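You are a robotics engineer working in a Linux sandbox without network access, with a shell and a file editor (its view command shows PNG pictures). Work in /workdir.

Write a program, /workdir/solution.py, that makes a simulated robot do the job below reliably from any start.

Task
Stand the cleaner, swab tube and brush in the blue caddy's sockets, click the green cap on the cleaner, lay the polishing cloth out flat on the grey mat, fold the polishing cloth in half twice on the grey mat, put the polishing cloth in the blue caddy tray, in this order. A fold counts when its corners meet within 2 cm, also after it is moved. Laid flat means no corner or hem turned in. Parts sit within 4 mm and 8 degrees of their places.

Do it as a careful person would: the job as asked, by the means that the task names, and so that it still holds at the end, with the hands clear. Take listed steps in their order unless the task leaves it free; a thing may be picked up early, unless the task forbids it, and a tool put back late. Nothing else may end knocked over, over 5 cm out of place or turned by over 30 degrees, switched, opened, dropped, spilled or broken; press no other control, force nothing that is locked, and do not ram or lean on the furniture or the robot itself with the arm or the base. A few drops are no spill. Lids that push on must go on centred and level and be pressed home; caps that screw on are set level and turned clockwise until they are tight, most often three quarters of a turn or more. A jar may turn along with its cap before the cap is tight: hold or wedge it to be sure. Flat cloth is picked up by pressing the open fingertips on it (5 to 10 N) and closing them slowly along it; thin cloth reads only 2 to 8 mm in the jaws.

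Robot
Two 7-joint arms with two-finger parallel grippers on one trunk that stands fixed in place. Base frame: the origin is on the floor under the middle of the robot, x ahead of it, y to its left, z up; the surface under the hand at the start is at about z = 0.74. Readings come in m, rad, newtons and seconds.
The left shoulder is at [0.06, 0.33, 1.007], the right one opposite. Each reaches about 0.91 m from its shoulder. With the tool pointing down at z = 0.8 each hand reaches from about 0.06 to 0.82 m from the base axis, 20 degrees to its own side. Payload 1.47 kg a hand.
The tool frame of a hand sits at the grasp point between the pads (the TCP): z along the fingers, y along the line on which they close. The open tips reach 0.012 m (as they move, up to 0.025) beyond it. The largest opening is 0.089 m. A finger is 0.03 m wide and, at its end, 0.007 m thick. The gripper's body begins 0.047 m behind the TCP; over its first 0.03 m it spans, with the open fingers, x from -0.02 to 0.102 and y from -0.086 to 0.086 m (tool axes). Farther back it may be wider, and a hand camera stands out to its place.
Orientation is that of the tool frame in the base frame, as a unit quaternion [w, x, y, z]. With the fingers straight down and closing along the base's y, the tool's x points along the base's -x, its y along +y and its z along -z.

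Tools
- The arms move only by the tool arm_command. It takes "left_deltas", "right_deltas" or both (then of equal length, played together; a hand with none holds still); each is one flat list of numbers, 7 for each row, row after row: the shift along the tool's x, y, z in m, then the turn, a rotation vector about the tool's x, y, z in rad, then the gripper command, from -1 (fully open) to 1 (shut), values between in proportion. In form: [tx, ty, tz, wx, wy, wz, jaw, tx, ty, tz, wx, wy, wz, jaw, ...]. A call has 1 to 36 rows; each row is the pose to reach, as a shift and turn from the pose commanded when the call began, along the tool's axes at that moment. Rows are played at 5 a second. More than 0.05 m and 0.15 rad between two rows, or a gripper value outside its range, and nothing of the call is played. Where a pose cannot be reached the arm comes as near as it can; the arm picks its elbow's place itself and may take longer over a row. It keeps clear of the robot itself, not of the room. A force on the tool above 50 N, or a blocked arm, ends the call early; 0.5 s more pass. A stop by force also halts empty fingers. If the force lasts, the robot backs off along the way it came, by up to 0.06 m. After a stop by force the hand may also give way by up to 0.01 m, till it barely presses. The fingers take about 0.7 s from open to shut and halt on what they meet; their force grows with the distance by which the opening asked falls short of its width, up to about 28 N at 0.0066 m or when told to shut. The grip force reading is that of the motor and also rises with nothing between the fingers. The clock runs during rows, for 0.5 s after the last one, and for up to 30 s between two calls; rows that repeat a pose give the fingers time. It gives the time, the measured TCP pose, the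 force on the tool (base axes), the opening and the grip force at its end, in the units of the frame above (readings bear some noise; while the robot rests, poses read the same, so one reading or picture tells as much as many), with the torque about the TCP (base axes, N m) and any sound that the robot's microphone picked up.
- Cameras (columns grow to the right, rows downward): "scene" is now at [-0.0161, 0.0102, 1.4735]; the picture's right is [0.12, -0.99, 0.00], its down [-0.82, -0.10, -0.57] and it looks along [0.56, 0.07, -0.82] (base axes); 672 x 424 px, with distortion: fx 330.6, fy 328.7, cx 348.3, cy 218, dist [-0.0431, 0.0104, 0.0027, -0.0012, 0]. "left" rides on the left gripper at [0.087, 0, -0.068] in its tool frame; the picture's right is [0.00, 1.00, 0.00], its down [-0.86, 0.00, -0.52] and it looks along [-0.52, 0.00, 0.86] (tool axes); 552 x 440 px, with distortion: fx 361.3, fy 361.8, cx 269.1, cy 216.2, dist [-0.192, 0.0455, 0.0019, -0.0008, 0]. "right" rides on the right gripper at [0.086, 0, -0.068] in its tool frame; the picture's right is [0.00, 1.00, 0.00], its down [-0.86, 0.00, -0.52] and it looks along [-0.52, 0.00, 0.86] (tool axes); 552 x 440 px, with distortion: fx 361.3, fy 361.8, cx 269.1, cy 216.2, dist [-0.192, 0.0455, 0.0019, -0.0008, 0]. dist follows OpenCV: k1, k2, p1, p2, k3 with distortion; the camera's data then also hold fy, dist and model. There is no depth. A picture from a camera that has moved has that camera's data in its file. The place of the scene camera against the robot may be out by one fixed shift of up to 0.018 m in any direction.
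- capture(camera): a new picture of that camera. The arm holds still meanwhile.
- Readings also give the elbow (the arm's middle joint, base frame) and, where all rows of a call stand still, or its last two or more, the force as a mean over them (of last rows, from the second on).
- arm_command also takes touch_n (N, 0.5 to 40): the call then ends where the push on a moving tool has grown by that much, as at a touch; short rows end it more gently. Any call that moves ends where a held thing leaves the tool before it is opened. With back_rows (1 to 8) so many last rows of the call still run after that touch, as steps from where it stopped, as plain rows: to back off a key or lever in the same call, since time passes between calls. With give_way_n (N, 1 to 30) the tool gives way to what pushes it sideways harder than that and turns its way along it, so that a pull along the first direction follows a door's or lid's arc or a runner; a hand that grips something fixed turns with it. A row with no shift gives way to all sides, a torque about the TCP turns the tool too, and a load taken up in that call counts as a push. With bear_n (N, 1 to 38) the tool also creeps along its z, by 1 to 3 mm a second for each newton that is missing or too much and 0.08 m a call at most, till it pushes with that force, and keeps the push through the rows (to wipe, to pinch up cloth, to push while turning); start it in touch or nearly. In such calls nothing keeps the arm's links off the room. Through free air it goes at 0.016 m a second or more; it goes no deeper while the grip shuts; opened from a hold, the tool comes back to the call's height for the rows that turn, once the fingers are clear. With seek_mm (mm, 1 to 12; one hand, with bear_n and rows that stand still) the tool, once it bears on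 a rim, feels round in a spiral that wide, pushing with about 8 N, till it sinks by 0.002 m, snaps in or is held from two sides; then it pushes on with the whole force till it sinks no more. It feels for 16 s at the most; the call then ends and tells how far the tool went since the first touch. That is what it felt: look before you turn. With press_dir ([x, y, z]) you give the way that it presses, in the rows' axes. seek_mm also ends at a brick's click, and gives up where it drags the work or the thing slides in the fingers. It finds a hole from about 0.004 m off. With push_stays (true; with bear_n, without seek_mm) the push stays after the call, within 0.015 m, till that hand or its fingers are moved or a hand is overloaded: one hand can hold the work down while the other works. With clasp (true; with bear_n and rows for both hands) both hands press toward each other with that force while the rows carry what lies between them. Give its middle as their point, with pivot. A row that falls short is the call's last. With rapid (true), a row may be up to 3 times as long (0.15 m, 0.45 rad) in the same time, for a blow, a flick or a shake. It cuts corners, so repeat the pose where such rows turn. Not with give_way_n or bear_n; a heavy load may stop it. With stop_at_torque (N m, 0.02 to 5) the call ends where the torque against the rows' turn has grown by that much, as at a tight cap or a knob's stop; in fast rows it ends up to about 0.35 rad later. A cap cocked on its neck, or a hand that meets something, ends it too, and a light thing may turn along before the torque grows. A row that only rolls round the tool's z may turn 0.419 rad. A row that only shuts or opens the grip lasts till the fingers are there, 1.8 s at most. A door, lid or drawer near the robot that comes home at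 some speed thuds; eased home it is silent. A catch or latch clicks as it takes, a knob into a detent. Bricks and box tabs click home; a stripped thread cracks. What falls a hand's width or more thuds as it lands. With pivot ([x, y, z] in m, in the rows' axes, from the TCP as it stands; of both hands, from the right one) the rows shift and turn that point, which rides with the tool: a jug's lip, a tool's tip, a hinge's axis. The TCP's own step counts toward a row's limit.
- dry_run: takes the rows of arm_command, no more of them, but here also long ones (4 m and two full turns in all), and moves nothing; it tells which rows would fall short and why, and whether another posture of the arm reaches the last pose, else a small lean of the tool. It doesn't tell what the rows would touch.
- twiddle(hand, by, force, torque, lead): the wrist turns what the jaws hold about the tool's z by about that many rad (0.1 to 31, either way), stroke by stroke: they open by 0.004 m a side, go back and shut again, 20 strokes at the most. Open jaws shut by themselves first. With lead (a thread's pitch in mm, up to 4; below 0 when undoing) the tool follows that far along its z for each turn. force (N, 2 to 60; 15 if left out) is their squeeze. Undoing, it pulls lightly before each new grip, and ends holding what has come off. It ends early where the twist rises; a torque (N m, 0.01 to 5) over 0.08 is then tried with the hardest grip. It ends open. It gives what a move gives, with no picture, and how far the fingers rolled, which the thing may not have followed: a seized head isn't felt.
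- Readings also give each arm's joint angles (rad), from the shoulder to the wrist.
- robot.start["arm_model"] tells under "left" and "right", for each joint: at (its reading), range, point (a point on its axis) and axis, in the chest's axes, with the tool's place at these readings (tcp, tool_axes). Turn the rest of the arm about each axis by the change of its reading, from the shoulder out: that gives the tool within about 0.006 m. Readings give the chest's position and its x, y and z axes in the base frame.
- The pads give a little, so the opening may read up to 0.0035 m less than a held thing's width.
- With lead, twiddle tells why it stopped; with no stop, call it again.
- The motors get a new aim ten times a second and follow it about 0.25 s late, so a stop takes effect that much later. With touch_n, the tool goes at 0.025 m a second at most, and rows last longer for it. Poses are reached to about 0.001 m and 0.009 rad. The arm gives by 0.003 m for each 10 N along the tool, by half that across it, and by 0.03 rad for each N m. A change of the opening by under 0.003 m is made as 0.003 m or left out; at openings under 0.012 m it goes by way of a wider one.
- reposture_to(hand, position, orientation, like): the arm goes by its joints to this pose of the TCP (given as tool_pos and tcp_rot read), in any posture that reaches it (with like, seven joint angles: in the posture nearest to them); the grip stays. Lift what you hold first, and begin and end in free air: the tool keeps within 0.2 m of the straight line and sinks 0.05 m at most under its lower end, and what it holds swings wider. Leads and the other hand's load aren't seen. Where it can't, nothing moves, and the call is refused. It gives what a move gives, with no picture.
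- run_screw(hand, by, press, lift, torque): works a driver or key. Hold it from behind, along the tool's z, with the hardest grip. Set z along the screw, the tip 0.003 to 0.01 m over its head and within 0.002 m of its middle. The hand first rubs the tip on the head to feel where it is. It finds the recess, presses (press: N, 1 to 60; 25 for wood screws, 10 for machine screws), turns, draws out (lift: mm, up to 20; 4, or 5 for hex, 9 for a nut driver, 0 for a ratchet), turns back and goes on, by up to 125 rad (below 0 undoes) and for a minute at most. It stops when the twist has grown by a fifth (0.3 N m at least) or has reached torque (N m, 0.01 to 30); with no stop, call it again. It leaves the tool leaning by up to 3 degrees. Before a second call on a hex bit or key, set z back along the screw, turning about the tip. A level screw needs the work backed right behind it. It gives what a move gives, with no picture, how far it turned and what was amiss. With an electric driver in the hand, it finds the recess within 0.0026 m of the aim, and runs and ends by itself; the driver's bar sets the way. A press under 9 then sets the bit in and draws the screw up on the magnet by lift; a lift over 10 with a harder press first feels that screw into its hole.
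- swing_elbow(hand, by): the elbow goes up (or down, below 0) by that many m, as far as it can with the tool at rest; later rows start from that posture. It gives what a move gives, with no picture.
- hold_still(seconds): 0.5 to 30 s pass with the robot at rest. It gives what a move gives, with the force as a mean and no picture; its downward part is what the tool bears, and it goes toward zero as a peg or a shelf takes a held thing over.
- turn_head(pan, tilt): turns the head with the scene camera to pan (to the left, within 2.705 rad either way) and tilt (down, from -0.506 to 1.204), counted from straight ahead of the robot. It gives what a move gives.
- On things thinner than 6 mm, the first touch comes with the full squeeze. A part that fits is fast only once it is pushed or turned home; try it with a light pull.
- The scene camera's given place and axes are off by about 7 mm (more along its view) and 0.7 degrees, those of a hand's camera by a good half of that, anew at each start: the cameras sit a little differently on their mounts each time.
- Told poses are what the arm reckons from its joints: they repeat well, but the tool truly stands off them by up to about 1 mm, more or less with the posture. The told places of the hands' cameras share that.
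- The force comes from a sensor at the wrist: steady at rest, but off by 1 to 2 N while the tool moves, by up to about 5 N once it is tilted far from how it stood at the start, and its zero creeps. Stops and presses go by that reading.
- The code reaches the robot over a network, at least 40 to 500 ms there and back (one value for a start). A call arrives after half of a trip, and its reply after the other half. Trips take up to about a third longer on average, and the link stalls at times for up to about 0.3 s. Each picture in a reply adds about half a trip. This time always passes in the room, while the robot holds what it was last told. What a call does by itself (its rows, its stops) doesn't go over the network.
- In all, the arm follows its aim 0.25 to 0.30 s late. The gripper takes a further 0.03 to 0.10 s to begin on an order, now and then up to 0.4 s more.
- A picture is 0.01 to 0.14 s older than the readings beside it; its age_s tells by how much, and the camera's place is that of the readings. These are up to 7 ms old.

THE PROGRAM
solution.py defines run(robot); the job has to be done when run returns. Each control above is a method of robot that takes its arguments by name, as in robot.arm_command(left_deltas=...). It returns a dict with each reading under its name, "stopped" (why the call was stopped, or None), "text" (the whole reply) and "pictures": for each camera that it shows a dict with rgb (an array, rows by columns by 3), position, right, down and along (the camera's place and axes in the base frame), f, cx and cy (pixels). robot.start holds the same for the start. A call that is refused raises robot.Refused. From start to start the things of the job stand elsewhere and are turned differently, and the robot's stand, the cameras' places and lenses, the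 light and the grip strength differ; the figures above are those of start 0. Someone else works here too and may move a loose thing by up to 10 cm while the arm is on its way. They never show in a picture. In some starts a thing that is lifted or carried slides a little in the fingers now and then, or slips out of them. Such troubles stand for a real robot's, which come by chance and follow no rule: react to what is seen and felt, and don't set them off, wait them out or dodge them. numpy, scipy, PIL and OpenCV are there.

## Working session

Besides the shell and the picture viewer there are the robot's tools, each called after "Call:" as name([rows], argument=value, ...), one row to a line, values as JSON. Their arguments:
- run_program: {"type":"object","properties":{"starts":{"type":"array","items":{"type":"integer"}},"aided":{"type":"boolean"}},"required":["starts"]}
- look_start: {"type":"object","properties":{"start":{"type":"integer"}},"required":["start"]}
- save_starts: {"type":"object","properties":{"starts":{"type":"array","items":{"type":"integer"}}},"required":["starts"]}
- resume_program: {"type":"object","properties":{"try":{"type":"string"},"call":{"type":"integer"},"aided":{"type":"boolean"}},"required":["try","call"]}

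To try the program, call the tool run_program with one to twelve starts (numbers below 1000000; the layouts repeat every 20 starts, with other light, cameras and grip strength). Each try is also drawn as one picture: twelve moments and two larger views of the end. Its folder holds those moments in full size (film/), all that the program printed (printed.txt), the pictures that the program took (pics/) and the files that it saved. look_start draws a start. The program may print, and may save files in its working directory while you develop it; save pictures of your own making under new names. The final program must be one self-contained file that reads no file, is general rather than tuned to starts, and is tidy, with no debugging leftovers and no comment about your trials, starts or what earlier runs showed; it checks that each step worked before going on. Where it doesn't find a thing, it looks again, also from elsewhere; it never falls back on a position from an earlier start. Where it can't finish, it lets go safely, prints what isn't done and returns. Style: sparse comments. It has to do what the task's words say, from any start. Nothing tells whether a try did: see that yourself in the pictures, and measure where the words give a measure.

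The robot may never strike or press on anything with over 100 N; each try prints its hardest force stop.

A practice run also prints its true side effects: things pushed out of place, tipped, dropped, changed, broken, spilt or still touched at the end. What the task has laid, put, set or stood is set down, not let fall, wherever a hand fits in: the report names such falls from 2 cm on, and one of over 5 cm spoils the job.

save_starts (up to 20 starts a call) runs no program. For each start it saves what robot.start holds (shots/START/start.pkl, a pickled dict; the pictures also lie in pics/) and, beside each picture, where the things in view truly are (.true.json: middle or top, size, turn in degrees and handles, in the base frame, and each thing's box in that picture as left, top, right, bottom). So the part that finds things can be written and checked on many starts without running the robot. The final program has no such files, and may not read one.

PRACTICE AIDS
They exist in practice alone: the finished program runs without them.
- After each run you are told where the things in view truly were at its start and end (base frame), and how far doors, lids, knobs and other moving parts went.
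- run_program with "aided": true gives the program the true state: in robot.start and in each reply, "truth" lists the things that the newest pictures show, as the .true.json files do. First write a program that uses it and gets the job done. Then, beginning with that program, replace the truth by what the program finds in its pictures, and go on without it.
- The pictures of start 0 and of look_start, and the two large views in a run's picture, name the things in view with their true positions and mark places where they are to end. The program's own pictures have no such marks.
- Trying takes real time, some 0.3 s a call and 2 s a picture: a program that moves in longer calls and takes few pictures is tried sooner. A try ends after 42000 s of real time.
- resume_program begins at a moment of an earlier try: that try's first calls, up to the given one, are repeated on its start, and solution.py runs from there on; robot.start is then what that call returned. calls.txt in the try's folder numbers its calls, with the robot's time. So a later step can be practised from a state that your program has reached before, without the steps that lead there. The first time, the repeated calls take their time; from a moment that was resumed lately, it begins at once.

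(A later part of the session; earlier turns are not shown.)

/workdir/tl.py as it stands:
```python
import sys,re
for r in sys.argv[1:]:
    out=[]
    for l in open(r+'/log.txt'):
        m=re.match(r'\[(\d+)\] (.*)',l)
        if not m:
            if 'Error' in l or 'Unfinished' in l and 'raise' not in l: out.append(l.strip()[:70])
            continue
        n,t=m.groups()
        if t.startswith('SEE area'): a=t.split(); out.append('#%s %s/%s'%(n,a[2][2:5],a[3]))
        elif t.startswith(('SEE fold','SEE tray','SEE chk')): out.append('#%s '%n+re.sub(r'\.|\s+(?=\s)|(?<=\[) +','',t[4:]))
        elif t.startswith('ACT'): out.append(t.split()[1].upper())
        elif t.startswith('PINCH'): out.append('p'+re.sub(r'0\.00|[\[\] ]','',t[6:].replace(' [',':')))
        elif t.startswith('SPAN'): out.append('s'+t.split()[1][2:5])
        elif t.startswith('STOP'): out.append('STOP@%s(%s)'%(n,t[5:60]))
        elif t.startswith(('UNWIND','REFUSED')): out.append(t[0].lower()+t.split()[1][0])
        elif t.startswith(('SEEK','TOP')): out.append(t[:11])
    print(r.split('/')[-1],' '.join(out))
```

```bash
cd /workdir; cat src/a_core.py src/d_bench.py src/z_dev.py
```

```text
"""Pack the cleaning caddy: stand the three items in their sockets, cap the cleaner,
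spread the polishing cloth on the mat, fold it twice and put it in the tray."""
import itertools

import cv2
import numpy as np
from scipy import ndimage
from scipy.optimize import least_squares
from scipy.spatial.transform import Rotation

OPEN = 0.0888
HOLDING = 0.0007
UP = np.array([0.0, 0.0, 1.0])


class Unfinished(Exception):
    pass


def unit(v):
    return v / max(np.linalg.norm(v), 1e-9)


def heading(angle):
    return np.array([np.cos(angle), np.sin(angle)])


def bearing(v):
    return float(np.arctan2(v[1], v[0]))


def perp(v):
    return np.array([-v[1], v[0]])


def nearest_turn(angle, to, period=2 * np.pi):
    return (angle - to + period / 2) % period - period / 2 + to


def lifted(xy, z):
    xy = np.asarray(xy, float)[..., :2]
    return np.concatenate([xy, np.full(xy.shape[:-1] + (1,), z)], -1)


def attitude(yaw, tilt=(0.0, 0.0)):
    """Tool axes for fingers down, turned by yaw, then swung towards the level vector tilt."""
    swing = Rotation.from_rotvec([tilt[1], -tilt[0], 0.0])
    return (swing * Rotation.from_euler("yz", [np.pi, yaw])).as_matrix()


def tip_reach(gap):
    """How far the fingertips stand beyond the TCP at this opening."""
    return float(np.interp(gap, [0, 0.015, 0.03, 0.05, 0.07, OPEN],
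                           [0.0245, 0.0252, 0.0248, 0.0228, 0.0187, 0.0124]))


# ---------------------------------------------------------------- cameras

class View:
    """A picture with its camera model; mount is a correction (shift, turn) in camera axes."""

    def __init__(self, picture, mount=np.zeros(6)):
        self.picture = picture
        self.rgb = np.asarray(picture["rgb"], np.uint8)
        axes = Rotation.from_matrix(np.array([picture[k] for k in ("right", "down", "along")]).T)
        self.origin = np.asarray(picture["position"], float) + axes.apply(mount[:3])
        self.axes = (axes * Rotation.from_rotvec(mount[3:])).as_matrix()
        self.focal = np.array([picture["f"], picture.get("fy", picture["f"])])
        self.centre = np.array([picture["cx"], picture["cy"]])
        self.dist = np.asarray(picture.get("dist", np.zeros(5)), float)

    def _distort(self, n):
        k1, k2, p1, p2, k3 = self.dist
        x, y = n[..., 0], n[..., 1]
        r = x * x + y * y
        gain = 1 + r * (k1 + r * (k2 + r * k3))
        return np.stack([x * gain + 2 * p1 * x * y + p2 * (r + 2 * x * x),
                         y * gain + p1 * (r + 2 * y * y) + 2 * p2 * x * y], -1)

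    def project(self, points):
        local = (np.asarray(points, float) - self.origin) @ self.axes
        n = np.clip(local[..., :2] / np.maximum(local[..., 2:], 1e-4), -1.6, 1.6)
        return self._distort(n) * self.focal + self.centre

    def rays(self, pixels):
        seen = (np.asarray(pixels, float) - self.centre) / self.focal
        n = seen.copy()
        for _ in range(15):
            n = n + seen - self._distort(n)
        return lifted(n, 1.0) @ self.axes.T

    def on_plane(self, pixels, z):
        rays = self.rays(pixels)
        return self.origin + rays * (z - self.origin[2]) / np.minimum(rays[..., 2:], -1e-3)

    def sample(self, image, points, outside=0):
        pixels = self.project(points).astype(np.float32)
        values = cv2.remap(image, pixels.reshape(-1, pixels.shape[-2], 2), None, cv2.INTER_LINEAR,
                           borderValue=(outside,) * 4)
        return values.reshape(pixels.shape[:-1] + image.shape[2:])


# ---------------------------------------------------------------- arms

class Hand:
    """One arm. A pose is [x, y, z, yaw, tilt x, tilt y, opening]."""

    def __init__(self, rig, name):
        self.rig, self.name = rig, name
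        self.side = 1 if name == "left" else -1
        self.shoulder = np.array([0.06, 0.33 * self.side, 1.007])
        self.mount = np.zeros(6)
        self.gap = self.width if self.width > 0.01 else 0.0
        self.busy = False

    def read(self, what):
        return np.array(self.rig.state[f"{self.name}_{what}"], float)

    @property
    def position(self):
        return self.read("tool_pos")

    @property
    def width(self):
        return float(self.read("grip_width"))

    @property
    def axes(self):
        return Rotation.from_quat(np.roll(self.read("tcp_rot"), -1)).as_matrix()

    @property
    def pose(self):
        axes = self.axes
        tilt = unit(axes[:2, 2]) * np.arccos(np.clip(-axes[2, 2], -1, 1))
        upright = attitude(0.0) @ attitude(0.0, tilt).T @ axes
        # The wrist joint's reading tells which whole turn the yaw is in.
        rough = self.easy_yaw(self.position) + self.side * self.read("joint angles")[6]
        return np.r_[self.position, nearest_turn(bearing(-upright[:, 0]), rough), tilt, self.gap]

    def easy_yaw(self, xy):
        """The yaw in the middle of the wrist's travel."""
        return bearing(np.asarray(xy)[:2] - self.shoulder[:2]) + self.side * np.pi

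    def at(self, base=None, xy=None, z=None, yaw=None, tilt=None, gap=None):
        pose = np.array(self.pose if base is None else base, float)
        for where, value in ((slice(0, 2), xy), (2, z), (3, yaw), (slice(4, 6), tilt), (6, gap)):
            if value is not None:
                pose[where] = np.asarray(value)[:2] if isinstance(where, slice) else value
        return pose

    def stretch(self, pose):
        """Distance from the shoulder to the wrist at this pose."""
        along = attitude(pose[3], pose[4:6])[:, 2]
        arm = pose[:3] - 0.247 * along - self.shoulder
        height = arm @ along
        return np.hypot(height, np.linalg.norm(arm - height * along) - 0.076)

    def leaned(self, pose, limit=0.62):
        """The pose, with the fingers swung outwards as far as the reach asks for."""
        pose = np.array(pose, float)
        outwards = unit(pose[:2] - self.shoulder[:2])
        for _ in range(60):
            if self.stretch(pose) <= limit:
                break
            pose[4:6] += 0.02 * outwards
        return pose

    def tips_at(self, point, yaw, gap, tilt=(0.0, 0.0), limit=0.63):
        """A pose within reach that has the fingertips at this point."""
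        reach = tip_reach(gap)
        pose = self.leaned(np.r_[point + reach * UP, yaw, tilt, gap], limit)
        pose[:3] = point - reach * attitude(yaw, pose[4:6])[:, 2]
        return pose

    @property
    def tips(self):
        return self.position + tip_reach(self.width) * self.axes[:, 2]

    def go(self, *poses, **options):
        return self.rig.move({self: poses}, **options)

    def grip(self, gaps, **options):
        """Rows that stand still and only work the fingers."""
        self.gap = gaps[-1]
        rows = [v for gap in gaps for v in (0, 0, 0, 0, 0, 0, jaw_command(gap))]
        return self.rig.call("arm_command", **{self.name + "_deltas": rows}, **options)

    def sink(self, depth, **options):
        """Rows that go straight down, slowly."""
        down = -UP @ self.axes
        rows = [float(v) for d in np.linspace(0, depth, 21)[1:] for v in (*d * down, 0, 0, 0, jaw_command(self.gap))]
        return self.rig.call("arm_command", **{self.name + "_deltas": rows}, **options)

    def look(self):
        return View(self.rig.call("capture", camera=self.name)["pictures"][self.name], self.mount)

    def viewpoint(self, target, height, yaw, slant=0.0):
        """A pose whose camera looks at target from this height, slant off the vertical."""
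        tilt = heading(yaw) * (slant - 0.43)
        eye = np.asarray(target, float) + lifted(-heading(yaw) * height * np.tan(slant), height)
        return np.r_[eye - attitude(yaw, tilt) @ [0.087, 0.0, -0.068], yaw, tilt, OPEN]


def jaw_command(gap):
    return float(np.clip(1 - 2 * gap / OPEN, -1, 1))


class Rig:
    def __init__(self, robot):
        self.robot = robot
        self.state = dict(robot.start)
        self.left, self.right = Hand(self, "left"), Hand(self, "right")
        self.hands = (self.left, self.right)

    def call(self, control, **arguments):
        reply = getattr(self.robot, control)(**arguments)
        self.state.update(reply)
        return reply

    def move(self, paths, step=0.04, **options):
        """Run the hands through their poses together. Returns None, or why they stopped."""
        hands = list(paths)
        knots = np.array([[hand.pose, *paths[hand]] for hand in hands]).swapaxes(0, 1)
        rows = []
        for a, b in zip(knots, knots[1:]):
            change = np.abs(b - a)
            count = max(np.linalg.norm(change[:, :3], axis=1).max() / step,
                        np.linalg.norm(change[:, 3:6], axis=1).max() / 0.125, change[:, 6].max() / 0.03)
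            rows += list(np.linspace(a, b, max(int(np.ceil(count)), 1) + 1)[1:])
        for part in np.array_split(np.array(rows), -(-len(rows) // 36)):
            deltas = {}
            for hand, poses in zip(hands, part.swapaxes(0, 1)):
                position, axes = hand.position, hand.axes
                deltas[hand.name + "_deltas"] = [float(v) for p in poses for v in (
                    *((p[:3] - position) @ axes),
                    *Rotation.from_matrix(axes.T @ attitude(p[3], p[4:6])).as_rotvec(), jaw_command(p[6]))]
                hand.gap = poses[-1, 6]
            try:
                reply = self.call("arm_command", **deltas, **options)
            except self.robot.Refused as refusal:
                return str(refusal)
            if reply["stopped"]:
                return reply["stopped"]
            if "bear_n" not in options and any(np.linalg.norm(hand.position - pose[:3]) > 0.012
                                               for hand, pose in zip(hands, part[-1])):
                return "fell short"
        return None


# ---------------------------------------------------------------- the bench

ROUGH_HEIGHT = 0.74


def hands_gap(a, b, camera=0.075):
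    """Level distance between the middle lines of two hands, each from its fingers to its camera."""
    lines = [pose[:2] - np.linspace(0, camera, 5)[:, None] * heading(pose[3]) for pose in (a, b)]
    return np.linalg.norm(lines[0][:, None] - lines[1], axis=-1).min()


class Bench(Rig):
    """The robot at its bench: knows the mat, and where the hands wait."""

    mat = edge = None

    def other(self, hand):
        return self.right if hand is self.left else self.left

    def parked(self, hand):
        return hand.at(xy=(0.38, self.mat.centre[1] + hand.side * 0.38), z=1.02, yaw=hand.side * 2.7,
                       tilt=(0, 0), gap=OPEN)

    def raised(self, hand):
        return hand.leaned(hand.at(z=max(hand.position[2], self.mat.z + 0.15)))

    def park(self, *hands):
        return self.move({h: [self.raised(h), self.parked(h)] for h in hands})

    def withdraw(self):
        """Set down whatever is still held, and take the hands clear."""
        for hand in self.hands:
            if hand.gap == 0 and hand.width > HOLDING:
                hand.go(hand.at(z=self.mat.z + 0.03), step=0.005, touch_n=3)
                hand.go(hand.at(gap=hand.width + 0.02))
        self.park(*self.hands)

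    def unwind(self):
        """Bring back upright an elbow that has wandered, before the shoulder runs out of travel."""
        wound = [hand for hand in self.hands if abs(hand.read("joint angles")[2]) > 0.9]
        if not wound or any(hand.busy for hand in self.hands):
            return
        self.park(*self.hands)
        for hand in wound:
            pose = self.parked(hand)
            out = bearing(pose[:2] - hand.shoulder[:2])
            like = [-hand.side * out, -0.3, 0, 2.0, 0, 1.2, hand.side * (pose[3] - hand.easy_yaw(pose))]
            try:
                self.call("reposture_to", hand=hand.name, position=pose[:3].tolist(), like=[float(q) for q in like],
                          orientation=np.roll(Rotation.from_matrix(attitude(pose[3])).as_quat(), 1).tolist())
            except self.robot.Refused:
                log('REFUSED')
                self.call("swing_elbow", hand=hand.name, by=0.3)
            log('UNWIND', hand.name)

    def alone(self, hand, *poses):
        """Take one hand through these poses while the other, unless it is busy, makes room."""
        self.unwind()
        other = self.other(hand)
        paths = {hand: [self.raised(hand), *poses]}
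        if not other.busy and np.linalg.norm(other.position - self.parked(other)[:3]) > 0.02:
            paths[hand].insert(0, self.raised(hand))
            paths[other] = [self.raised(other)] + [self.parked(other)] * (len(poses) + 1)
        return self.move(paths) and hand.go(*poses)

    def approach(self, poses, up):
        """Bring the hands to this height above their poses. Two hands turn while they are well apart."""
        def above(hand, height, aside=0.0):
            pose = poses[hand]
            return hand.leaned(hand.at(pose, xy=pose[:2] + aside * hand.side * self.mat.left, z=pose[2] + height), 0.645)
        if len(poses) == 1:
            hand, = poses
            return self.alone(hand, above(hand, 0.13), above(hand, up))
        if hands_gap(self.left.pose, self.right.pose, 0) < 0.32:
            self.move({h: [self.raised(h), h.leaned(h.at(self.raised(h), xy=h.position[:2] + 0.08 * h.side * self.mat.left))]
                       for h in poses})
        self.unwind()
        return self.move({h: [self.raised(h), above(h, 0.13, 0.09), above(h, 0.12), above(h, up)] for h in poses})

    def picture(self, hand, aim, height, yaw, slant):
        self.alone(hand, hand.leaned(hand.viewpoint(lifted(aim, self.mat.z), height, yaw, slant)))
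        return hand.look()

    def find_mat(self):
        self.mat = rough_mat(View(self.state["pictures"]["scene"]), ROUGH_HEIGHT)
        if not self.mat:
            self.mat = Mat(0.55, 0.0, ROUGH_HEIGHT, 0.0)
        for ahead, left in ((0, 0), (0, 0.15), (0, -0.15), (-0.1, 0), (0.1, 0)):
            aim = self.mat.point(ahead, left)
            found = rough_mat(self.picture(self.left, aim, 0.42, np.pi, 0.1), ROUGH_HEIGHT)
            if found:
                return found
        raise Unfinished("the grey mat is not in sight")

    def feel_table(self):
        hand = self.right
        pose = hand.tips_at(self.mat.point(-0.02, -0.05, 0.02), -np.pi, 0.0)
        self.alone(hand, hand.at(pose, z=pose[2] + 0.12), pose)
        if not hand.go(hand.at(pose, z=pose[2] - 0.04), step=0.002, touch_n=3):
            raise Unfinished("the table is not where it should be")
        return hand.tips[2]

    def survey(self):
        """Find the mat and the table's near edge, and calibrate both hand cameras on the mat."""
        self.mat = self.find_mat()
        self.mat.z = self.feel_table(); log('TOUCH', self.mat.z)
        shots = [[], []]
        for offset in (0.0, 0.5, -0.5):
            for hand, pictures in zip(self.hands[::-1], shots[::-1]):
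                for turn, height, slant in ((-1.3, 0.4, 0.35), (0, 0.42, 0.1), (0, 0.28, 0.45), (1.3, 0.34, 0.0)):
                    yaw = hand.easy_yaw(self.mat.centre) + (turn + offset) * hand.side
                    pictures.append(self.picture(hand, self.mat.centre, height, yaw, slant).picture)
            mat, mounts = calibrate(shots, self.mat)
            edges = [table_edge(View(p, m), mat) for pictures, m in zip(shots, mounts) for p in pictures]
            if any(edges):
                self.mat, (self.left.mount, self.right.mount) = mat, mounts
                self.edge = np.median([e for e in edges if e])
                log('MAT', self.mat.centre, self.mat.z, self.mat.angle, *mounts, self.edge, edges)
                return
        raise Unfinished("the edges of the grey mat and of the table are not clear")


# ---------------------------------------------------------------- DEV
import pickle as _pk, time as _tm
_T0 = _tm.time(); _LOG = open('log.txt', 'w'); TRUTH = {}; _N = [0]
def log(*a):
    with np.printoptions(precision=4, suppress=True, linewidth=200):
        print('[%d]' % _N[0], *a, file=_LOG, flush=True)
_call = Rig.call
def _dev_call(self, control, **a):
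    r = _call(self, control, **a); _N[0] += 1
    for t in r.get('truth') or []: TRUTH[t['name']] = t
    if control == 'capture':
        c = a['camera']; h = {'left': self.left, 'right': self.right}.get(c)
        p = dict(r['pictures'][c]); p['rgb'] = None
        _pk.dump(dict(pic=p, mount=h.mount if h else np.zeros(6), truth=dict(TRUTH), state={k: v for k, v in self.state.items() if k not in ('pictures', 'arm_model', 'truth', 'text')}), open('v%03d_%s.pkl' % (_N[0], c), 'wb'))
        t = TRUTH.get('polishing cloth')
        if t and 'own_corners' in t: log('  pic', c, t['own_corners'], t['lies_open'], t['top_z'])
    else:
        opts = {k: v for k, v in a.items() if not k.endswith('_deltas')}
        for h in self.hands:
            if h.name + '_deltas' in a or a.get('hand') == h.name:
                log('  .', h.name[0], 't%.0f r%.0f' % (r['time'], _tm.time() - _T0), np.round(h.pose, 3), 'w', h.width, 'F', h.read('force'), opts or '', (r['stopped'] or '')[:90], '|' + r['text'].split('\n')[-1][:200] if not r['text'].split('\n')[-1].startswith(('head', 'stopped')) else '')
    return r
Rig.call = _dev_call
_init = Rig.__init__
def _dev_init(self, robot):
    _init(self, robot)
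    for t in robot.start.get('truth') or []: TRUTH[t['name']] = t
Rig.__init__ = _dev_init
_KEYS = {0.4514: 0, 0.4545: 1, 0.4513: 2, 0.3882: 3, 0.4318: 4, 0.3903: 5, 0.4376: 6, 0.483: 7, 0.4424: 8, 0.438: 9, 0.4608: 15, 0.4254: 11, 0.4566: 12, 0.3902: 13, 0.439: 14, 0.3803: 16, 0.3904: 17, 0.3743: 18, 0.4682: 19}
def which(rig): return _KEYS.get(rig.robot.start['left_tool_pos'][0], -1)
def gaps(tag, *more):
    t = TRUTH.get('polishing cloth')
    if not t: return log('SEE', tag, *more)
    C = np.array(t['own_corners']); log('SEE', tag, t['lies_open'], np.round([1000 * np.linalg.norm(C[k] - C[k - 1]) for k in range(4)]), np.round([1000 * np.linalg.norm(C[k] - C[k - 2]) for k in range(2)]), 'z', np.round(1000 * (C[:, 2] - 0.74)), *more)
_NAMES = {'cleaner': 'screen cleaner', 'swab tube': 'swab tube', 'brush': 'dust brush', 'cap': 'cleaner cap'}
def true_foot(item, foot):
    t = TRUTH.get(_NAMES[item.name])
    if not t: return ''
    p = np.r_[t['centre'][:2], t['foot_top_z'][0]]
    return 'true %s' % p if foot is None else 'err %s' % np.round(1000 * (foot - p), 1)
BUDGET = 7000
def over_budget(): return _tm.time() - _T0 > BUDGET
def log_spread(c, outline, grips):
    q = outline.quad(); gaps('area %.4f' % outline.area, [(int(k.angle), int(1000 * k.blunt), [int(100 * l) for l in k.lengths]) for k in outline.corners if k.angle < 125], len(outline.hems()), len(grips), np.round(1000 * np.linalg.norm(q - np.roll(q, 1, 0), axis=1)), np.round(1000 * np.abs(c.mat.local(outline.ring)).max()))
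def log_fold(c, name, o):
    tag = {'fold_once': 'fold1', 'raise_ridge': 'fold-tent', 'fold_again': 'fold2', 'stow': 'tray', 'pat': 'fold2p'}[name]
    t = TRUTH.get('polishing cloth'); g = ''
    if t:
        C = np.array(t['own_corners']); D = np.sort(np.linalg.norm(C[:, None] - C, axis=-1)[np.triu_indices(4, 1)]); g = 'G%d' % round(1000 * (D[-1] if tag in ('fold2', 'fold2p', 'tray') else D[1]))
        log('LOC', tag, np.round(1000 * c.mat.local(C)).astype(int).tolist(), np.round(1000 * (C[:, 2] - 0.74)))
    log('SEE', tag, g, '%dx%d' % tuple(np.round(1000 * o.size())), 'a%d' % round(1e4 * o.area), 'c%d' % round(1000 * c.corner_gap(o)))
    if tag in ('fold2', 'tray') and CLOSEUP:
        h = c.left if tag == 'fold2' else c.right; c.view(h, o.quad()[3] * 0.75 + o.centre * 0.25, 0, 0.3, 0.2); log('CLOSE', tag)
def log_loc(c, tag, camera='scene'):
    if camera: c.bench.call('capture', camera=camera)
    if 'polishing cloth' in TRUTH:
        C = np.array(TRUTH['polishing cloth']['own_corners']); log('LOC', tag, np.round(1000 * c.mat.local(C)).astype(int).tolist(), np.round(1000 * (C[:, 2] - 0.74)))
CLOSEUP = False; REDO = True; VARIANT = [0]
_run = run
def run(robot):
    VARIANT[0] = _KEYS.get(robot.start['left_tool_pos'][0], 10); log('VARIANT', VARIANT[0])
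    try: _run(robot)
    except Exception:
        import traceback; log(traceback.format_exc())
```

```bash
cd /workdir; cat src/e_fold.py src/d_items.py src/c_cloth_see.py
```

```text
class Folding(Spreading):
    """Each fold lifts the cloth by its middle line, so that both halves hang alike."""

    def corners_in_space(self, outline):
        """The four corners, which may curl up, from this picture and a second one from the side."""
        second = self.view(self.left, outline.centre, np.pi / 2, 0.45, 0.42)
        if not second.corners or np.linalg.norm(second.centre - outline.centre) > 0.01:
            return None
        points = []
        for tip, other in zip(outline.quad(), second.quad()):
            rays = [(o.view.origin, unit(lifted(p, o.z) - o.view.origin)) for o, p in ((outline, tip), (second, other))]
            across = [np.eye(3) - np.outer(ray, ray) for _, ray in rays]
            points.append(np.linalg.solve(sum(across), sum(a @ origin for a, (origin, _) in zip(across, rays))))
        return np.array(points)

    def fold_once(self, outline):
        """Hang the cloth from the middles of its side hems and lay it down, the fold away from the robot."""
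        corners = self.corners_in_space(outline)
        if corners is None:
            return False
        tips = corners[:, :2]; log_loc(self, 'flat', False); log('EST', np.round(1000 * (corners[:, 2] - self.mat.z)))
        a, b = (tips[0] + tips[1]) / 2, (tips[2] + tips[3]) / 2
        across = unit(b - a)
        taken = self.pinch(self.pair_grips(Spot(a + 0.02 * across, perp(tips[1] - tips[0])),
                                           Spot(b - 0.02 * across, perp(tips[2] - tips[3]))))
        if taken:
            self.hoist(WORK_LINE, 0.19)
            self.lay(WORK_LINE, 0.15, 0.04)
            self.where = self.mat.point(-0.03, WORK_LINE)[:2]
        self.release(0.03)
        return taken

    def is_halved(self, outline):
        short, long = outline.size()
        return 0.143 < short < 0.157 and 0.288 < long < 0.3045 and outline.area > 0.96 * short * long

    def corner_gap(self, outline):
        """How far the corners of the folded stack are seen to lie apart."""
        return np.linalg.norm(np.subtract(*outline.chamfer(outline.quad()[2])))

    def is_quartered(self, outline):
        short, long = outline.size()
        return (0.144 < short and long < min(0.159, 0.313 - short) and outline.area > max(0.92 * short * long, 0.0212)
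                and self.corner_gap(outline) < 0.0195)

    def middle_line(self, outline):
        """The middle of the halved cloth's fold, the way out across it, and the left hand's yaw for a ridge that way."""
        tips = outline.quad()
        out = unit(perp(tips[0] + tips[1] - tips[2] - tips[3]))
        return (tips[1] + tips[2]) / 2, out, nearest_turn(bearing(out), np.pi, np.pi)

    def raise_ridge(self, outline):
        """At the fold a pinch takes both layers; lifted a little there, they stand up as a ridge."""
        hand, (fold, out, yaw) = self.left, self.middle_line(outline)
        taken = self.pinch({hand: hand.tips_at(lifted(fold - 0.015 * out, self.mat.z), yaw, 0.04)}, 0.003, fold + out)
        if taken:
            hand.go(*[hand.at(z=self.mat.z + up) for up in (0.063, 0.063, 0.056)], step=0.012)
        self.release()
        return taken

    def take_ridge(self, outline):
        """Crease the ridge bit by bit towards its open end, where it tends to fan out, then pinch its middle."""
        hand, tips, (_, out, yaw) = self.left, outline.quad(), self.middle_line(outline)
        end, middle = (tips[0] + tips[3]) / 2 + 0.018 * out, tips.mean(0)

        def poses(xy, gaps, ups):
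            return [hand.tips_at(lifted(xy, self.mat.z + up), yaw, gap) for gap, up in np.broadcast(gaps, ups)]
        self.bench.approach({hand: poses(end + 0.078 * out, 0.07, 0.0)[0]}, 0.015)
        for short, gap, up in ((0.078, 0.06, 0.012), (0.04, 0.06, 0.017), (0, 0.075, 0.022)):
            xy = end + short * out
            hand.go(*poses(xy, gap, 0.009), *poses(xy, np.r_[np.linspace(gap - 0.01, 0, 6), 0], 0.007), step=0.015); log('PINCH', 'zip', [hand.width])
            hand.go(*poses(xy, 0.0, (up, up, up - 0.003)), step=0.012); log_loc(self, 'hem', 'left')
            if short:
                hand.go(*poses(xy, (0.012, 0.03, gap), (up - 0.003, 0.009, 0.009)))
        self.bench.call("hold_still", seconds=30)
        # The fingers stay low and close on their way, or the ridge would fall over.
        hand.go(*poses(end, (0.012, 0.022, 0.03), (0.019, 0.017, 0.014)), *poses(middle, 0.03, 0.014), step=0.015)
        hand.go(*poses(middle, np.r_[np.linspace(0.024, 0, 5), 0, 0], 0.012))
        hand.go(hand.at(z=hand.position[2] + 0.03), step=0.015)
        hand.busy = True; log('PINCH', 'mid', [hand.width])
        return 0.003 < hand.width < 0.008

    def fold_again(self, outline):
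        """Hang the halved cloth from its ridge, lay it down and swing it round, the fold towards the tray."""
        taken = self.take_ridge(outline)
        if taken:
            left, end, radius = 0.05, 0.12, 0.115
            here = self.take_up(self.left.pose[3] - self.mat.angle - np.pi / 2)
            self.carry((*here, 0.165, self.swing), step=0.025)
            self.comb(left, 0.14, 0.04, (end - 0.15, left, 0.02, 0), (end - 0.03, left, 0.014, 0), (end, left, 0.012, 0)); log_loc(self, 'straight')
            arc = [(end - radius * (1 - np.cos(t)), left - radius * np.sin(t), 0.012, -t)
                   for t in np.linspace(0, np.pi / 2, 13)[1:]]
            self.carry(*arc, (end - radius, left - radius - 0.02, 0.008, -np.pi / 2), step=0.02); log_loc(self, 'pivot')
            self.where = self.mat.point(0, -0.02)[:2]; log('PINCH', 'end', [self.left.width])
        self.release(0.03)
        return taken

    def scoop(self, outline, reach):
        """One finger pins the stack this far from its fold while the other turns the fold up against it."""
        hand, tips = self.right, outline.quad()
        fold, out = (tips[0] + tips[1]) / 2, -perp(unit(tips[1] - tips[0]))
        near = outline.ring[np.abs((outline.ring - fold) @ perp(out)) < 0.015]
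        pin = fold + (((near - fold) @ out).max() - reach) * out
        yaw = nearest_turn(bearing(perp(out)), -np.pi, np.pi)

        def pose(gap, lean, height):
            middle = lifted(pin + gap / 2 * np.cos(lean) * out, height - gap / 2 * np.sin(lean))
            return hand.tips_at(middle, yaw, gap, -lean * out, 0.645)
        wide, lean = 0.028, 0.17
        self.bench.approach({hand: pose(wide, lean, self.mat.z + lean * wide / 2)}, 0.012)
        hand.grip([wide] * 7, bear_n=8)
        low = hand.tips[2] + lean * wide / 2 - 0.002
        # Pushed alone, the layers would buckle apart; the roll lifts the fold instead.
        gaps = (0.023, 0.018, 0.018, 0.015, 0.015, 0.011, 0.007, 0.0035, 0, 0, 0)
        leans = (lean, 0.12, 0, -0.12, -0.24, -0.24, -0.2, -0.1, 0, 0, 0)
        hand.go(*[pose(gap, lean, low) for gap, lean in zip(gaps, leans)]); log('PINCH', 'shut', [hand.width])
        hand.go(hand.at(z=self.mat.z + 0.055), step=0.015)
        hand.busy = True; log('PINCH', 'scoop', [hand.width]); log_loc(self, 'scoop', 'right')
        self.take_up(yaw - self.mat.angle + np.pi)
        return hand.width > 0.0015

    def stow(self, outline, reach):
        """Draw the stack by its fold over the caddy's wall into the tray."""
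        taken = self.scoop(outline, reach)
        if taken:
            ahead, left = self.mat.local(self.caddy.tray)
            self.carry((ahead, left + 0.16, 0.075, 0), (ahead, left + 0.06, 0.075, 0), (ahead, left, 0.045, 0),
                       (ahead, left - 0.063, 0.014, 0), step=0.025)
            self.where = self.caddy.tray; log('PINCH', 'in', [self.right.width]); log_loc(self, 'in', 'right')
        self.release(0.034)
        return taken

    def tray_yaw(self, xy):
        """Over the tray the camera has to face the robot, away from what stands in the sockets."""
        return min(self.caddy.angle, self.right.easy_yaw(xy) + WRIST_TRAVEL)

    def in_tray(self, outline):
        return np.abs(self.caddy.local(outline.ring) - self.caddy.local(self.caddy.tray)).max() < Caddy.TRAY / 2 + 0.002

    def fetch(self, outline, inset):
        """Bring the cloth back from the tray to the mat, by the end of its first fold."""
        hand = self.right
        xy = self.caddy.point(*np.clip(self.caddy.local(outline.quad()[3]) + (inset, -0.035), (-0.08, -0.05), (0.025, 0.05)))
        if self.pinch({hand: hand.tips_at(lifted(xy, self.mat.z + FLOOR_HEIGHT), self.tray_yaw(xy), PINCH_GAP)}):
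            here = self.take_up(0.0)
            self.carry((*here, 0.04, 0), (-0.05, here[1] + 0.04, 0.33, 0), (-0.05, -0.1, 0.33, 0), (-0.05, 0.07, 0.02, 0), step=0.03)
            self.where = self.mat.point(-0.05, -0.02)[:2]
        self.release()

    def unfold(self, outline):
        """Open the second fold of a spoilt stack, by hanging it from the ends of the first."""
        head = edge_spot(outline, outline.quad()[3], 1, 0.035) if outline.area < 0.03 else None
        for inset in (0.03, 0.045, 0.022, 0.06, 0.03):
            if self.caddy.covers(outline.centre):
                self.fetch(outline, inset)
                outline = self.look(); log_spread(self, outline, [])
                head = tip_spot(outline, outline.farthest(self.caddy.centre))
        if head:
            self.open_up(self.grips({self.left: head}))

    def fold_twice(self, outline):
        """From flat to folded twice. Returns the outline that this leaves, and whether it is right."""
        for action, check in ((self.fold_once, self.is_halved), (self.raise_ridge, None),
                              (self.fold_again, self.is_quartered)):
            done = action(outline)
            outline = self.look()
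            log_fold(self, action.__name__, outline)
            if not done or check and not check(outline):
                return outline, False
        return outline, True

    def put_away(self, outline):
        """From folded twice to the tray. Returns the outline that this leaves, and whether it is right."""
        for reach in (0.016, 0.018, 0.02, 0.022):
            taken = self.stow(outline, reach)
            outline = self.look()
            log_fold(self, 'stow', outline)
            if taken or not self.is_quartered(outline):
                break
        return outline, self.is_quartered(outline) and self.in_tray(outline)


# ---------------------------------------------------------------- the job

def do_job(bench, todo):
    bench.survey()
    packing = Packing(bench)
    packing.find_caddy()
    for item in Packing.ORDER:
        packing.place(item)
        todo.pop(0)
    cloth = Folding(bench, packing.find_caddy())
    while todo:
        outline, good = cloth.fold_twice(cloth.spread())
        if good:
            cloth.caddy = packing.find_caddy()
            outline, good = cloth.put_away(outline)
        if good:
            todo.clear()
        else:
            log('ACT redo')
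            if not REDO: break  # DEV
            cloth.unfold(outline)


def run(robot):
    bench = Bench(robot)
    todo = [f"stand the {item.name} in its socket" for item in Packing.ORDER[:3]]
    todo += ["click the cap on the cleaner", "lay the cloth flat, fold it twice and put it in the tray"]
    try:
        do_job(bench, todo)
    except (Unfinished, robot.Refused) as trouble:
        print(f"Stopped, because {trouble}. Not done: {'; '.join(todo)}.")
    if bench.mat:
        bench.withdraw()


# ---------------------------------------------------------------- the items

CAP_SEAT = 0.078
CARRY = 0.125


class Packing:
    """Stands the items in the caddy with the right hand, and caps the cleaner."""

    ORDER = (CLEANER, SWABS, BRUSH, CAP)

    def __init__(self, bench):
        self.bench, self.hand, self.mat = bench, bench.right, bench.mat
        self.floor = self.mat.z + FLOOR_HEIGHT
        self.caddy = Caddy(self.mat.point(0.0, -0.3)[:2], self.mat.angle)
        self.loose = {}

    def find_caddy(self):
        for shift, turn in (((0, 0), 0), ((0, 0), 0.7), ((0, 0.15), 0), ((-0.1, 0), -0.7), ((0, 0.3), 0)):
            aim = self.caddy.centre + shift
            caddy = find_caddy(self.bench.picture(self.hand, aim, 0.42, turn - np.pi, 0.1), aim, self.mat.z)
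            if caddy:
                self.caddy = caddy; log('CADDY', caddy.centre, caddy.angle, TRUTH.get('cleaning caddy', {}).get('centre'))
                return caddy
        raise Unfinished("the blue caddy is not in sight")

    def search(self, item):
        """Look for the loose items from two sides, further afield while this one is missing."""
        for ahead, left, turn in ((-0.18, 0.02, 0), (-0.18, 0.02, 0.5), (-0.15, 0.25, 0), (-0.05, 0, 0), (0, 0.3, 0)):
            aim = self.caddy.point(ahead, left)
            views = [self.bench.picture(self.hand, aim, 0.33, turn + side - np.pi, 0.55) for side in (-0.45, 0.45)]
            places = [(score, foot, each) for each in self.ORDER[self.ORDER.index(item):]
                      for score, foot in rate_places(views, each, aim, self.mat.z, 0.25)]
            self.loose = {}
            for _, foot, each in sorted(places, key=lambda place: -place[0]):
                taken = [*self.loose.values(), *map(self.caddy.socket, self.ORDER)]
                if each not in self.loose and np.linalg.norm(taken - foot, axis=1).min() > 0.02:
                    self.loose[each] = foot
            if item in self.loose:
                return
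        raise Unfinished(f"the {item.name} is not seen standing on the table")

    def placing(self, item):
        """Yaw at the socket, with the fingers clear of the neighbours, and the lean that the reach asks for."""
        yaw = self.caddy.angle - (np.pi if item.socket == CLEANER.socket else 1.5 * np.pi)
        pose = np.r_[self.caddy.socket(item), self.mat.z + (0.16 if item is CAP else 0.12), yaw, 0, 0, 0]
        for lean in np.arange(0, 0.41, 0.05):
            if self.hand.stretch(self.hand.at(pose, tilt=-lean * heading(yaw))) < 0.635:
                return yaw, lean
        return yaw, 0.0

    def picking_yaw(self, item, liked):
        """The yaw at which the fingers and the camera's view keep clear of what stands near."""
        others = [xy for each, xy in self.loose.items() if each is not item]
        if item is CAP:
            others += [self.caddy.point(-0.115, left) for left in np.linspace(-0.09, 0.09, 13)]
        others = np.reshape(others + [(9, 9)], (-1, 2)) - self.loose[item]

        def room(yaw):
            ahead, aside = others @ heading(yaw), np.abs(others @ perp(heading(yaw)))
            fingers = np.hypot(np.maximum(np.abs(ahead) - 0.015, 0), np.maximum(aside - 0.05, 0)).min()
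            sight = np.hypot(np.maximum(np.abs(ahead + 0.06) - 0.05, 0), aside).min()
            return min(fingers, 0.032) + 0.1 * min(fingers, 0.05) + 0.3 * min(sight, 0.035) - 0.0005 * abs(yaw - liked)
        return max(self.hand.easy_yaw(self.loose[item]) + np.linspace(-2.2, 2.2, 45), key=room)

    def holds(self, item):
        return -0.004 < self.hand.width - item.width < 0.002

    def rise(self):
        self.hand.go(self.hand.at(z=max(self.hand.position[2], self.mat.z + 0.17)))

    def let_go(self, item):
        self.hand.grip([max(item.width + 0.012, self.hand.gap)] * 3)
        self.rise()

    def pick(self, item, wary):
        """One try at taking the item from where it was last seen. Returns how far its foot is under the TCP."""
        hand, (liked, lean) = self.hand, self.placing(item)
        yaw = self.picking_yaw(item, liked)
        pose = hand.at(xy=self.loose[item], yaw=yaw, tilt=-lean * heading(yaw), gap=item.width + 0.025,
                       z=self.mat.z + max(item.height, 0.04) + 0.05)
        self.rise()
        self.bench.alone(hand, hand.at(pose, z=self.mat.z + 0.17), pose)
        foot = find_item(hand.look(), item, pose, self.mat.z, 0.012)
        if foot is None:
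            return None
        self.loose[item] = foot
        hand.go(hand.at(pose, xy=foot))
        if hand.go(hand.at(pose, xy=foot, z=self.mat.z + item.grip), step=0.005, touch_n=3):
            return None
        if wary and find_item(hand.look(), item, foot, self.mat.z, 0.004, (0, 0.078)) is None:
            return None
        hand.grip(item.width + np.array([0.014, 0.007, 0.002, -0.004, -0.02, -0.02]))
        drop = hand.position[2] - self.mat.z
        for up, step in ((0.015, 0.008), (CARRY, 0.04)):
            if self.holds(item):
                hand.go(hand.at(z=self.mat.z + drop + up), step=step)
        return drop if self.holds(item) else None

    def aim(self, item, drop):
        """Look at the held item's foot and at its place. Returns the pose over the place, and the foot's offset."""
        hand, (yaw, lean) = self.hand, self.placing(item)
        socket, ahead = self.caddy.socket(item), heading(self.caddy.angle)
        pose = hand.at(xy=socket, z=self.mat.z + drop + (0.15 if item is CAP else 0.11), yaw=yaw, tilt=-lean * heading(yaw))
        for back, search in ((0.0, 0.012), (0.02, 0.012), (0.04, 0.022)):
            look = hand.at(pose, xy=socket - back * ahead)
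            while hand.stretch(look) > 0.635:
                look[:2] -= 0.005 * ahead
            if np.linalg.norm(hand.position[:2] - socket) > 0.08:
                hand.go(hand.at(look, xy=socket - 0.08 * ahead, z=max(look[2], hand.position[2])))
            hand.go(look)
            if not self.holds(item):
                break
            view = hand.look()
            if item is CAP:
                place = find_item(view, CLEANER, socket, self.floor, search, (0.03, 1))
            else:
                place = fit_ring(view, socket, self.mat.z + RIM_HEIGHT - 0.0015, item.socket[1], search)
            log('AIM', place, socket, hand.position)
            if place is not None:
                self.caddy = Caddy(self.caddy.centre + place - socket, self.caddy.angle)
                foot = find_item(view, item, hand.position, hand.position[2] - drop, 0.009, (0, 0.03))
                return hand.at(pose, xy=place), np.zeros(2) if foot is None else foot - hand.position[:2]
        return None, None

    def push(self, force, **options):
        down = (-UP @ self.hand.axes).tolist()
        return self.hand.grip([0.0] * 12, bear_n=force, press_dir=down, **options)["text"]

    def insert(self, item, drop):
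        """Let the held item down onto its seat. Returns whether it got there."""
        hand = self.hand
        rim = self.floor + CLEANER.height if item is CAP else self.mat.z + RIM_HEIGHT
        seat = self.floor + (CAP_SEAT if item is CAP else 0)
        for attempt in range(4):
            pose, offset = self.aim(item, drop)
            if pose is None:
                return False
            # An item that has slid down in the fingers seems to sit off centre; the first touch tells.
            if attempt % 2 or np.linalg.norm(offset) < 0.002:
                pose[:2] -= offset
            over = hand.at(pose, z=rim + drop + 0.016)
            hand.go(hand.at(over, z=max(hand.position[2] - 0.02, over[2])), over)
            hand.go(hand.at(pose, z=seat + drop - 0.004), step=0.004, touch_n=4)
            height = hand.position[2] - drop; log('SEAT', height - seat, offset)
            if height > (rim + seat) / 2 and self.holds(item):
                drop += max(height - rim, 0)
                self.push(10, seek_mm=4); log('SEEK', hand.position[2] - drop - seat, hand.position[:2] - pose[:2])
            if hand.position[2] - drop < (rim + seat) / 2:
                return True
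            hand.go(hand.at(z=rim + drop + 0.02))
        return False

    def put_back(self, item, drop):
        hand = self.hand
        if self.holds(item):
            high = hand.at(z=max(hand.position[2], self.mat.z + drop + CARRY))
            place = hand.at(high, xy=self.loose[item], yaw=self.picking_yaw(item, high[3]))
            place[4:6] = -np.linalg.norm(high[4:6]) * heading(place[3])
            hand.go(hand.at(high, xy=high[:2] - 0.01 * heading(self.caddy.angle)), place,
                    hand.at(place, z=self.mat.z + drop + 0.025))
            hand.go(hand.at(place, z=self.mat.z + drop - 0.01), step=0.004, touch_n=3)

    def click_cap(self):
        """Press the held cap home. If it slides in the fingers instead, press on its top."""
        hand, top = self.hand, self.floor + CAP_SEAT + CAP.height
        clicked = "snap" in self.push(30)
        hand.go(hand.at(z=hand.position[2] + 0.003))
        self.let_go(CAP)
        for force in (34, 40, 40):
            if clicked:
                break
            xy = find_item(hand.look(), CLEANER, self.caddy.socket(CAP), self.floor, 0.006, (0.03, 0.07))
            pose = hand.tips_at(lifted(self.caddy.socket(CAP) if xy is None else xy, top), self.placing(CAP)[0], 0.0)
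            hand.go(hand.at(pose, z=pose[2] + 0.03))
            hand.go(hand.at(pose, z=pose[2] - 0.004), step=0.002, touch_n=5)
            clicked = hand.tips[2] < top + 0.0025; log('TOP', hand.tips[2] - top)
            if not clicked:
                clicked = "snap" in hand.sink(0.02, touch_n=force)["text"]
            self.rise()
        return clicked

    def is_placed(self, item):
        socket = self.caddy.socket(item)
        height, span = (self.floor + CAP_SEAT, (0, 1)) if item is CAP else (self.floor, (0.03, 1))
        for turn in (0, 0.6, -0.6):
            view = self.bench.picture(self.hand, socket, 0.3, self.caddy.angle + turn - np.pi, 0.4)
            if find_item(view, item, socket, height, 0.009, span) is not None:
                return True
        return False

    def place(self, item):
        for attempt in range(7):
            if attempt or item not in self.loose:
                self.find_caddy()
                self.search(item)
            drop = self.pick(item, attempt % 3 < 2)
            seated = drop is not None and self.insert(item, drop)
            if drop is not None and not seated:
                self.put_back(item, drop)
            if seated and item is CAP and not self.click_cap():
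                break
            self.let_go(item)
            if drop is not None and self.is_placed(item):
                del self.loose[item]; log('PLACED', item.name)
                return
        raise Unfinished(f"the {item.name} would not go into its place")


# ---------------------------------------------------------------- seeing the cloth

CLOTH_SIDE = 0.30


def yellowness(rgb):
    """About 1 on the cloth, 0 elsewhere, and in proportion across its outline."""
    rgb = cv2.GaussianBlur(rgb.astype(np.float32), (0, 0), 0.6)
    red, green, blue = np.moveaxis(rgb, -1, 0)
    excess = np.minimum(red, green) - blue
    sure = (excess > 0.25 * rgb.max(-1) + 4) & (green > 0.68 * red) & (green < 1.2 * red)
    weight = cv2.erode(sure.astype(np.float32), np.ones((3, 3)))
    level = cv2.blur(excess * weight, (9, 9)) / (cv2.blur(weight, (9, 9)) + 1e-6)
    edge = np.clip(excess / np.maximum(level, 20), 0, 1) * (level > 0)
    return np.maximum(edge, weight)


class Corner:
    """A bend of the outline: its tip, the two edges leaving it, and where they stop running straight."""

    def __init__(self, ring, index):
        arms = [ring[(index + way * np.arange(1, 330)) % len(ring)] for way in (1, -1)]
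        middles = [arm[6:36].mean(0) for arm in arms]
        self.edges = [np.linalg.svd(arm[6:36] - m, full_matrices=False)[2][0] for arm, m in zip(arms, middles)]
        self.edges = [e * np.sign(e @ (m - ring[index])) for e, m in zip(self.edges, middles)]
        self.angle = np.degrees(np.arccos(np.clip(self.edges[0] @ self.edges[1], -1, 1)))
        self.inward = unit(self.edges[0] + self.edges[1])
        run = np.linalg.lstsq(np.array([self.edges[0], -self.edges[1]]).T, middles[1] - middles[0], rcond=None)[0]
        self.tip = ring[index]
        self.blunt = np.linalg.norm(middles[0] + run[0] * self.edges[0] - self.tip)
        self.ends = []
        for arm in arms:
            for n in range(12, len(arm), 3):
                if np.abs((arm[6:n] - arm[6]) @ perp(unit(arm[n] - arm[6]))).max() > 0.002 + 0.00002 * n:
                    break
            self.ends.append(arm[n - 5])
        self.lengths = [np.linalg.norm(end - self.tip) for end in self.ends]
        self.square = 72 < self.angle < 108 and min(self.lengths) > 0.03 and self.blunt < 0.008


class Outline:
    """The cloth's outline on the table top, counter-clockwise in steps of 1 mm."""

    CELL = 0.001

    def __init__(self, view, centre, z):
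        self.view, self.z = view, z
        self.grid = plan_grid(centre, 0.4, self.CELL, z)
        plan = view.sample(yellowness(view.rgb), self.grid)
        mask = cv2.morphologyEx((plan > 0.5).astype(np.uint8), cv2.MORPH_OPEN, np.ones((3, 3)))
        contours = cv2.findContours(mask, cv2.RETR_EXTERNAL, cv2.CHAIN_APPROX_NONE)[0]
        contour = max(contours, key=cv2.contourArea, default=np.zeros((1, 1, 2), np.int32))
        self.mask = cv2.drawContours(np.zeros_like(mask), [contour], -1, 1, -1)
        self.area = self.mask.sum() * self.CELL ** 2
        self.corners = []
        if self.area < 0.004:
            return
        self.centre = self.grid[self.mask > 0].mean(0)[:2]
        ring = ndimage.gaussian_filter1d(self.grid[contour[:, 0, 1], contour[:, 0, 0], :2], 1.5, 0, mode="wrap")
        if cv2.contourArea(ring.astype(np.float32), True) < 0:
            ring = ring[::-1]
        run = np.r_[0, np.cumsum(np.linalg.norm(np.diff(ring, axis=0), axis=1))]
        self.ring = ring = np.stack([np.interp(np.arange(0, run[-1], 0.001), run, c) for c in ring.T], -1)
        before, after = ring - np.roll(ring, 16, 0), np.roll(ring, -16, 0) - ring
        turn = np.arctan2(np.sum(perp(before.T).T * after, 1), np.sum(before * after, 1))
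        peaks = (turn == ndimage.maximum_filter1d(turn, 31, mode="wrap")) & (turn > 0.6)
        self.corners = [Corner(ring, i) for i in np.flatnonzero(peaks)]

    def depth(self, xy):
        """How far inside the outline this point lies."""
        return cv2.pointPolygonTest(self.ring.astype(np.float32), tuple(map(float, xy)), True)

    def is_cut(self):
        """Whether the outline runs into the border of the picture."""
        pixels = self.view.project(lifted(self.ring, self.z))
        return pixels.min() < 3 or (self.view.rgb.shape[1::-1] - pixels).min() < 4

    def farthest(self, origin):
        return self.ring[np.argmax(np.linalg.norm(self.ring - origin, axis=1))]

    def corner_near(self, xy, within=0.025):
        near = [c for c in self.corners if np.linalg.norm(c.tip - xy) < within]
        return min(near, key=lambda c: np.linalg.norm(c.tip - xy), default=None)

    def hems(self):
        """Pairs of square corners that one whole hem joins."""
        square = [c for c in self.corners if c.square]
        return [(a, b) for a in square for b in square
                if -0.03 < np.linalg.norm(b.tip - a.tip) - CLOTH_SIDE < 0.012
                and min(a.edges[0] @ unit(b.tip - a.tip), b.edges[1] @ unit(a.tip - b.tip)) > 0.96]

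    def box(self):
        """Corners of the smallest rectangle round the outline."""
        return cv2.boxPoints(cv2.minAreaRect(self.ring.astype(np.float32) * 1000)) / 1000.0

    def size(self):
        """Short and long side of that rectangle."""
        return np.sort(cv2.minAreaRect(self.ring.astype(np.float32) * 1000)[1]) / 1000

    def quad(self):
        """The four outermost points, counter-clockwise from the near right one."""
        box = self.box()
        tips = [self.ring[np.argmax(self.ring @ (unit(box[k] - box[k - 1]) + unit(box[k] - box[k - 3])))]
                for k in range(4)]
        return np.array(sorted(tips, key=lambda p: bearing(p - self.centre)))

    def chamfer(self, tip):
        """The ends of the cut across this corner of a stack, which are corners of two of its layers."""
        box = self.box()
        k = np.argmin(np.linalg.norm(box - tip, axis=1))
        u, v = unit(box[k] - box[k - 1]), unit(box[k] - box[k - 3])
        return [self.ring[np.argmax(self.ring @ way)] for way in (4 * u + v, u + 4 * v)]
```

```bash
cd /workdir; python tl.py runs/051_start202 | cut -c1-400; ls runs/051_start202 | head -20
```

```text
051_start202 ul #111 022/0.25 OPEN p0:24 p1:29 s222 #131 047/0.55 OPEN p0:24 p0:73 s235 #148 055/0.64 OPEN p0:24 p0:24 s238 #165 050/0.58 HEM p0:2,24 s169 #175 060/0.69 HEM p0:24,24 s222 ur #187 061/0.71 OPEN p0:33 STOP@194(pinch False) #199 035/0.4 OPEN p0:4 p0:33 s260 #216 036/0.43 OPEN p0:35 STOP@223(pinch False) #228 024/0.28 OPEN p0:33 STOP@235(pinch False) #240 028/0.34 OPEN p0:33 STOP@247(p
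calls.txt
film.png
log.txt
printed.txt
solution.py
v003_left.pkl
v009_right.pkl
v011_right.pkl
v013_right.pkl
v015_right.pkl
v017_left.pkl
v019_left.pkl
v021_left.pkl
v023_left.pkl
v025_right.pkl
v027_right.pkl
v029_right.pkl
v031_right.pkl
v034_right.pkl
v037_right.pkl
```

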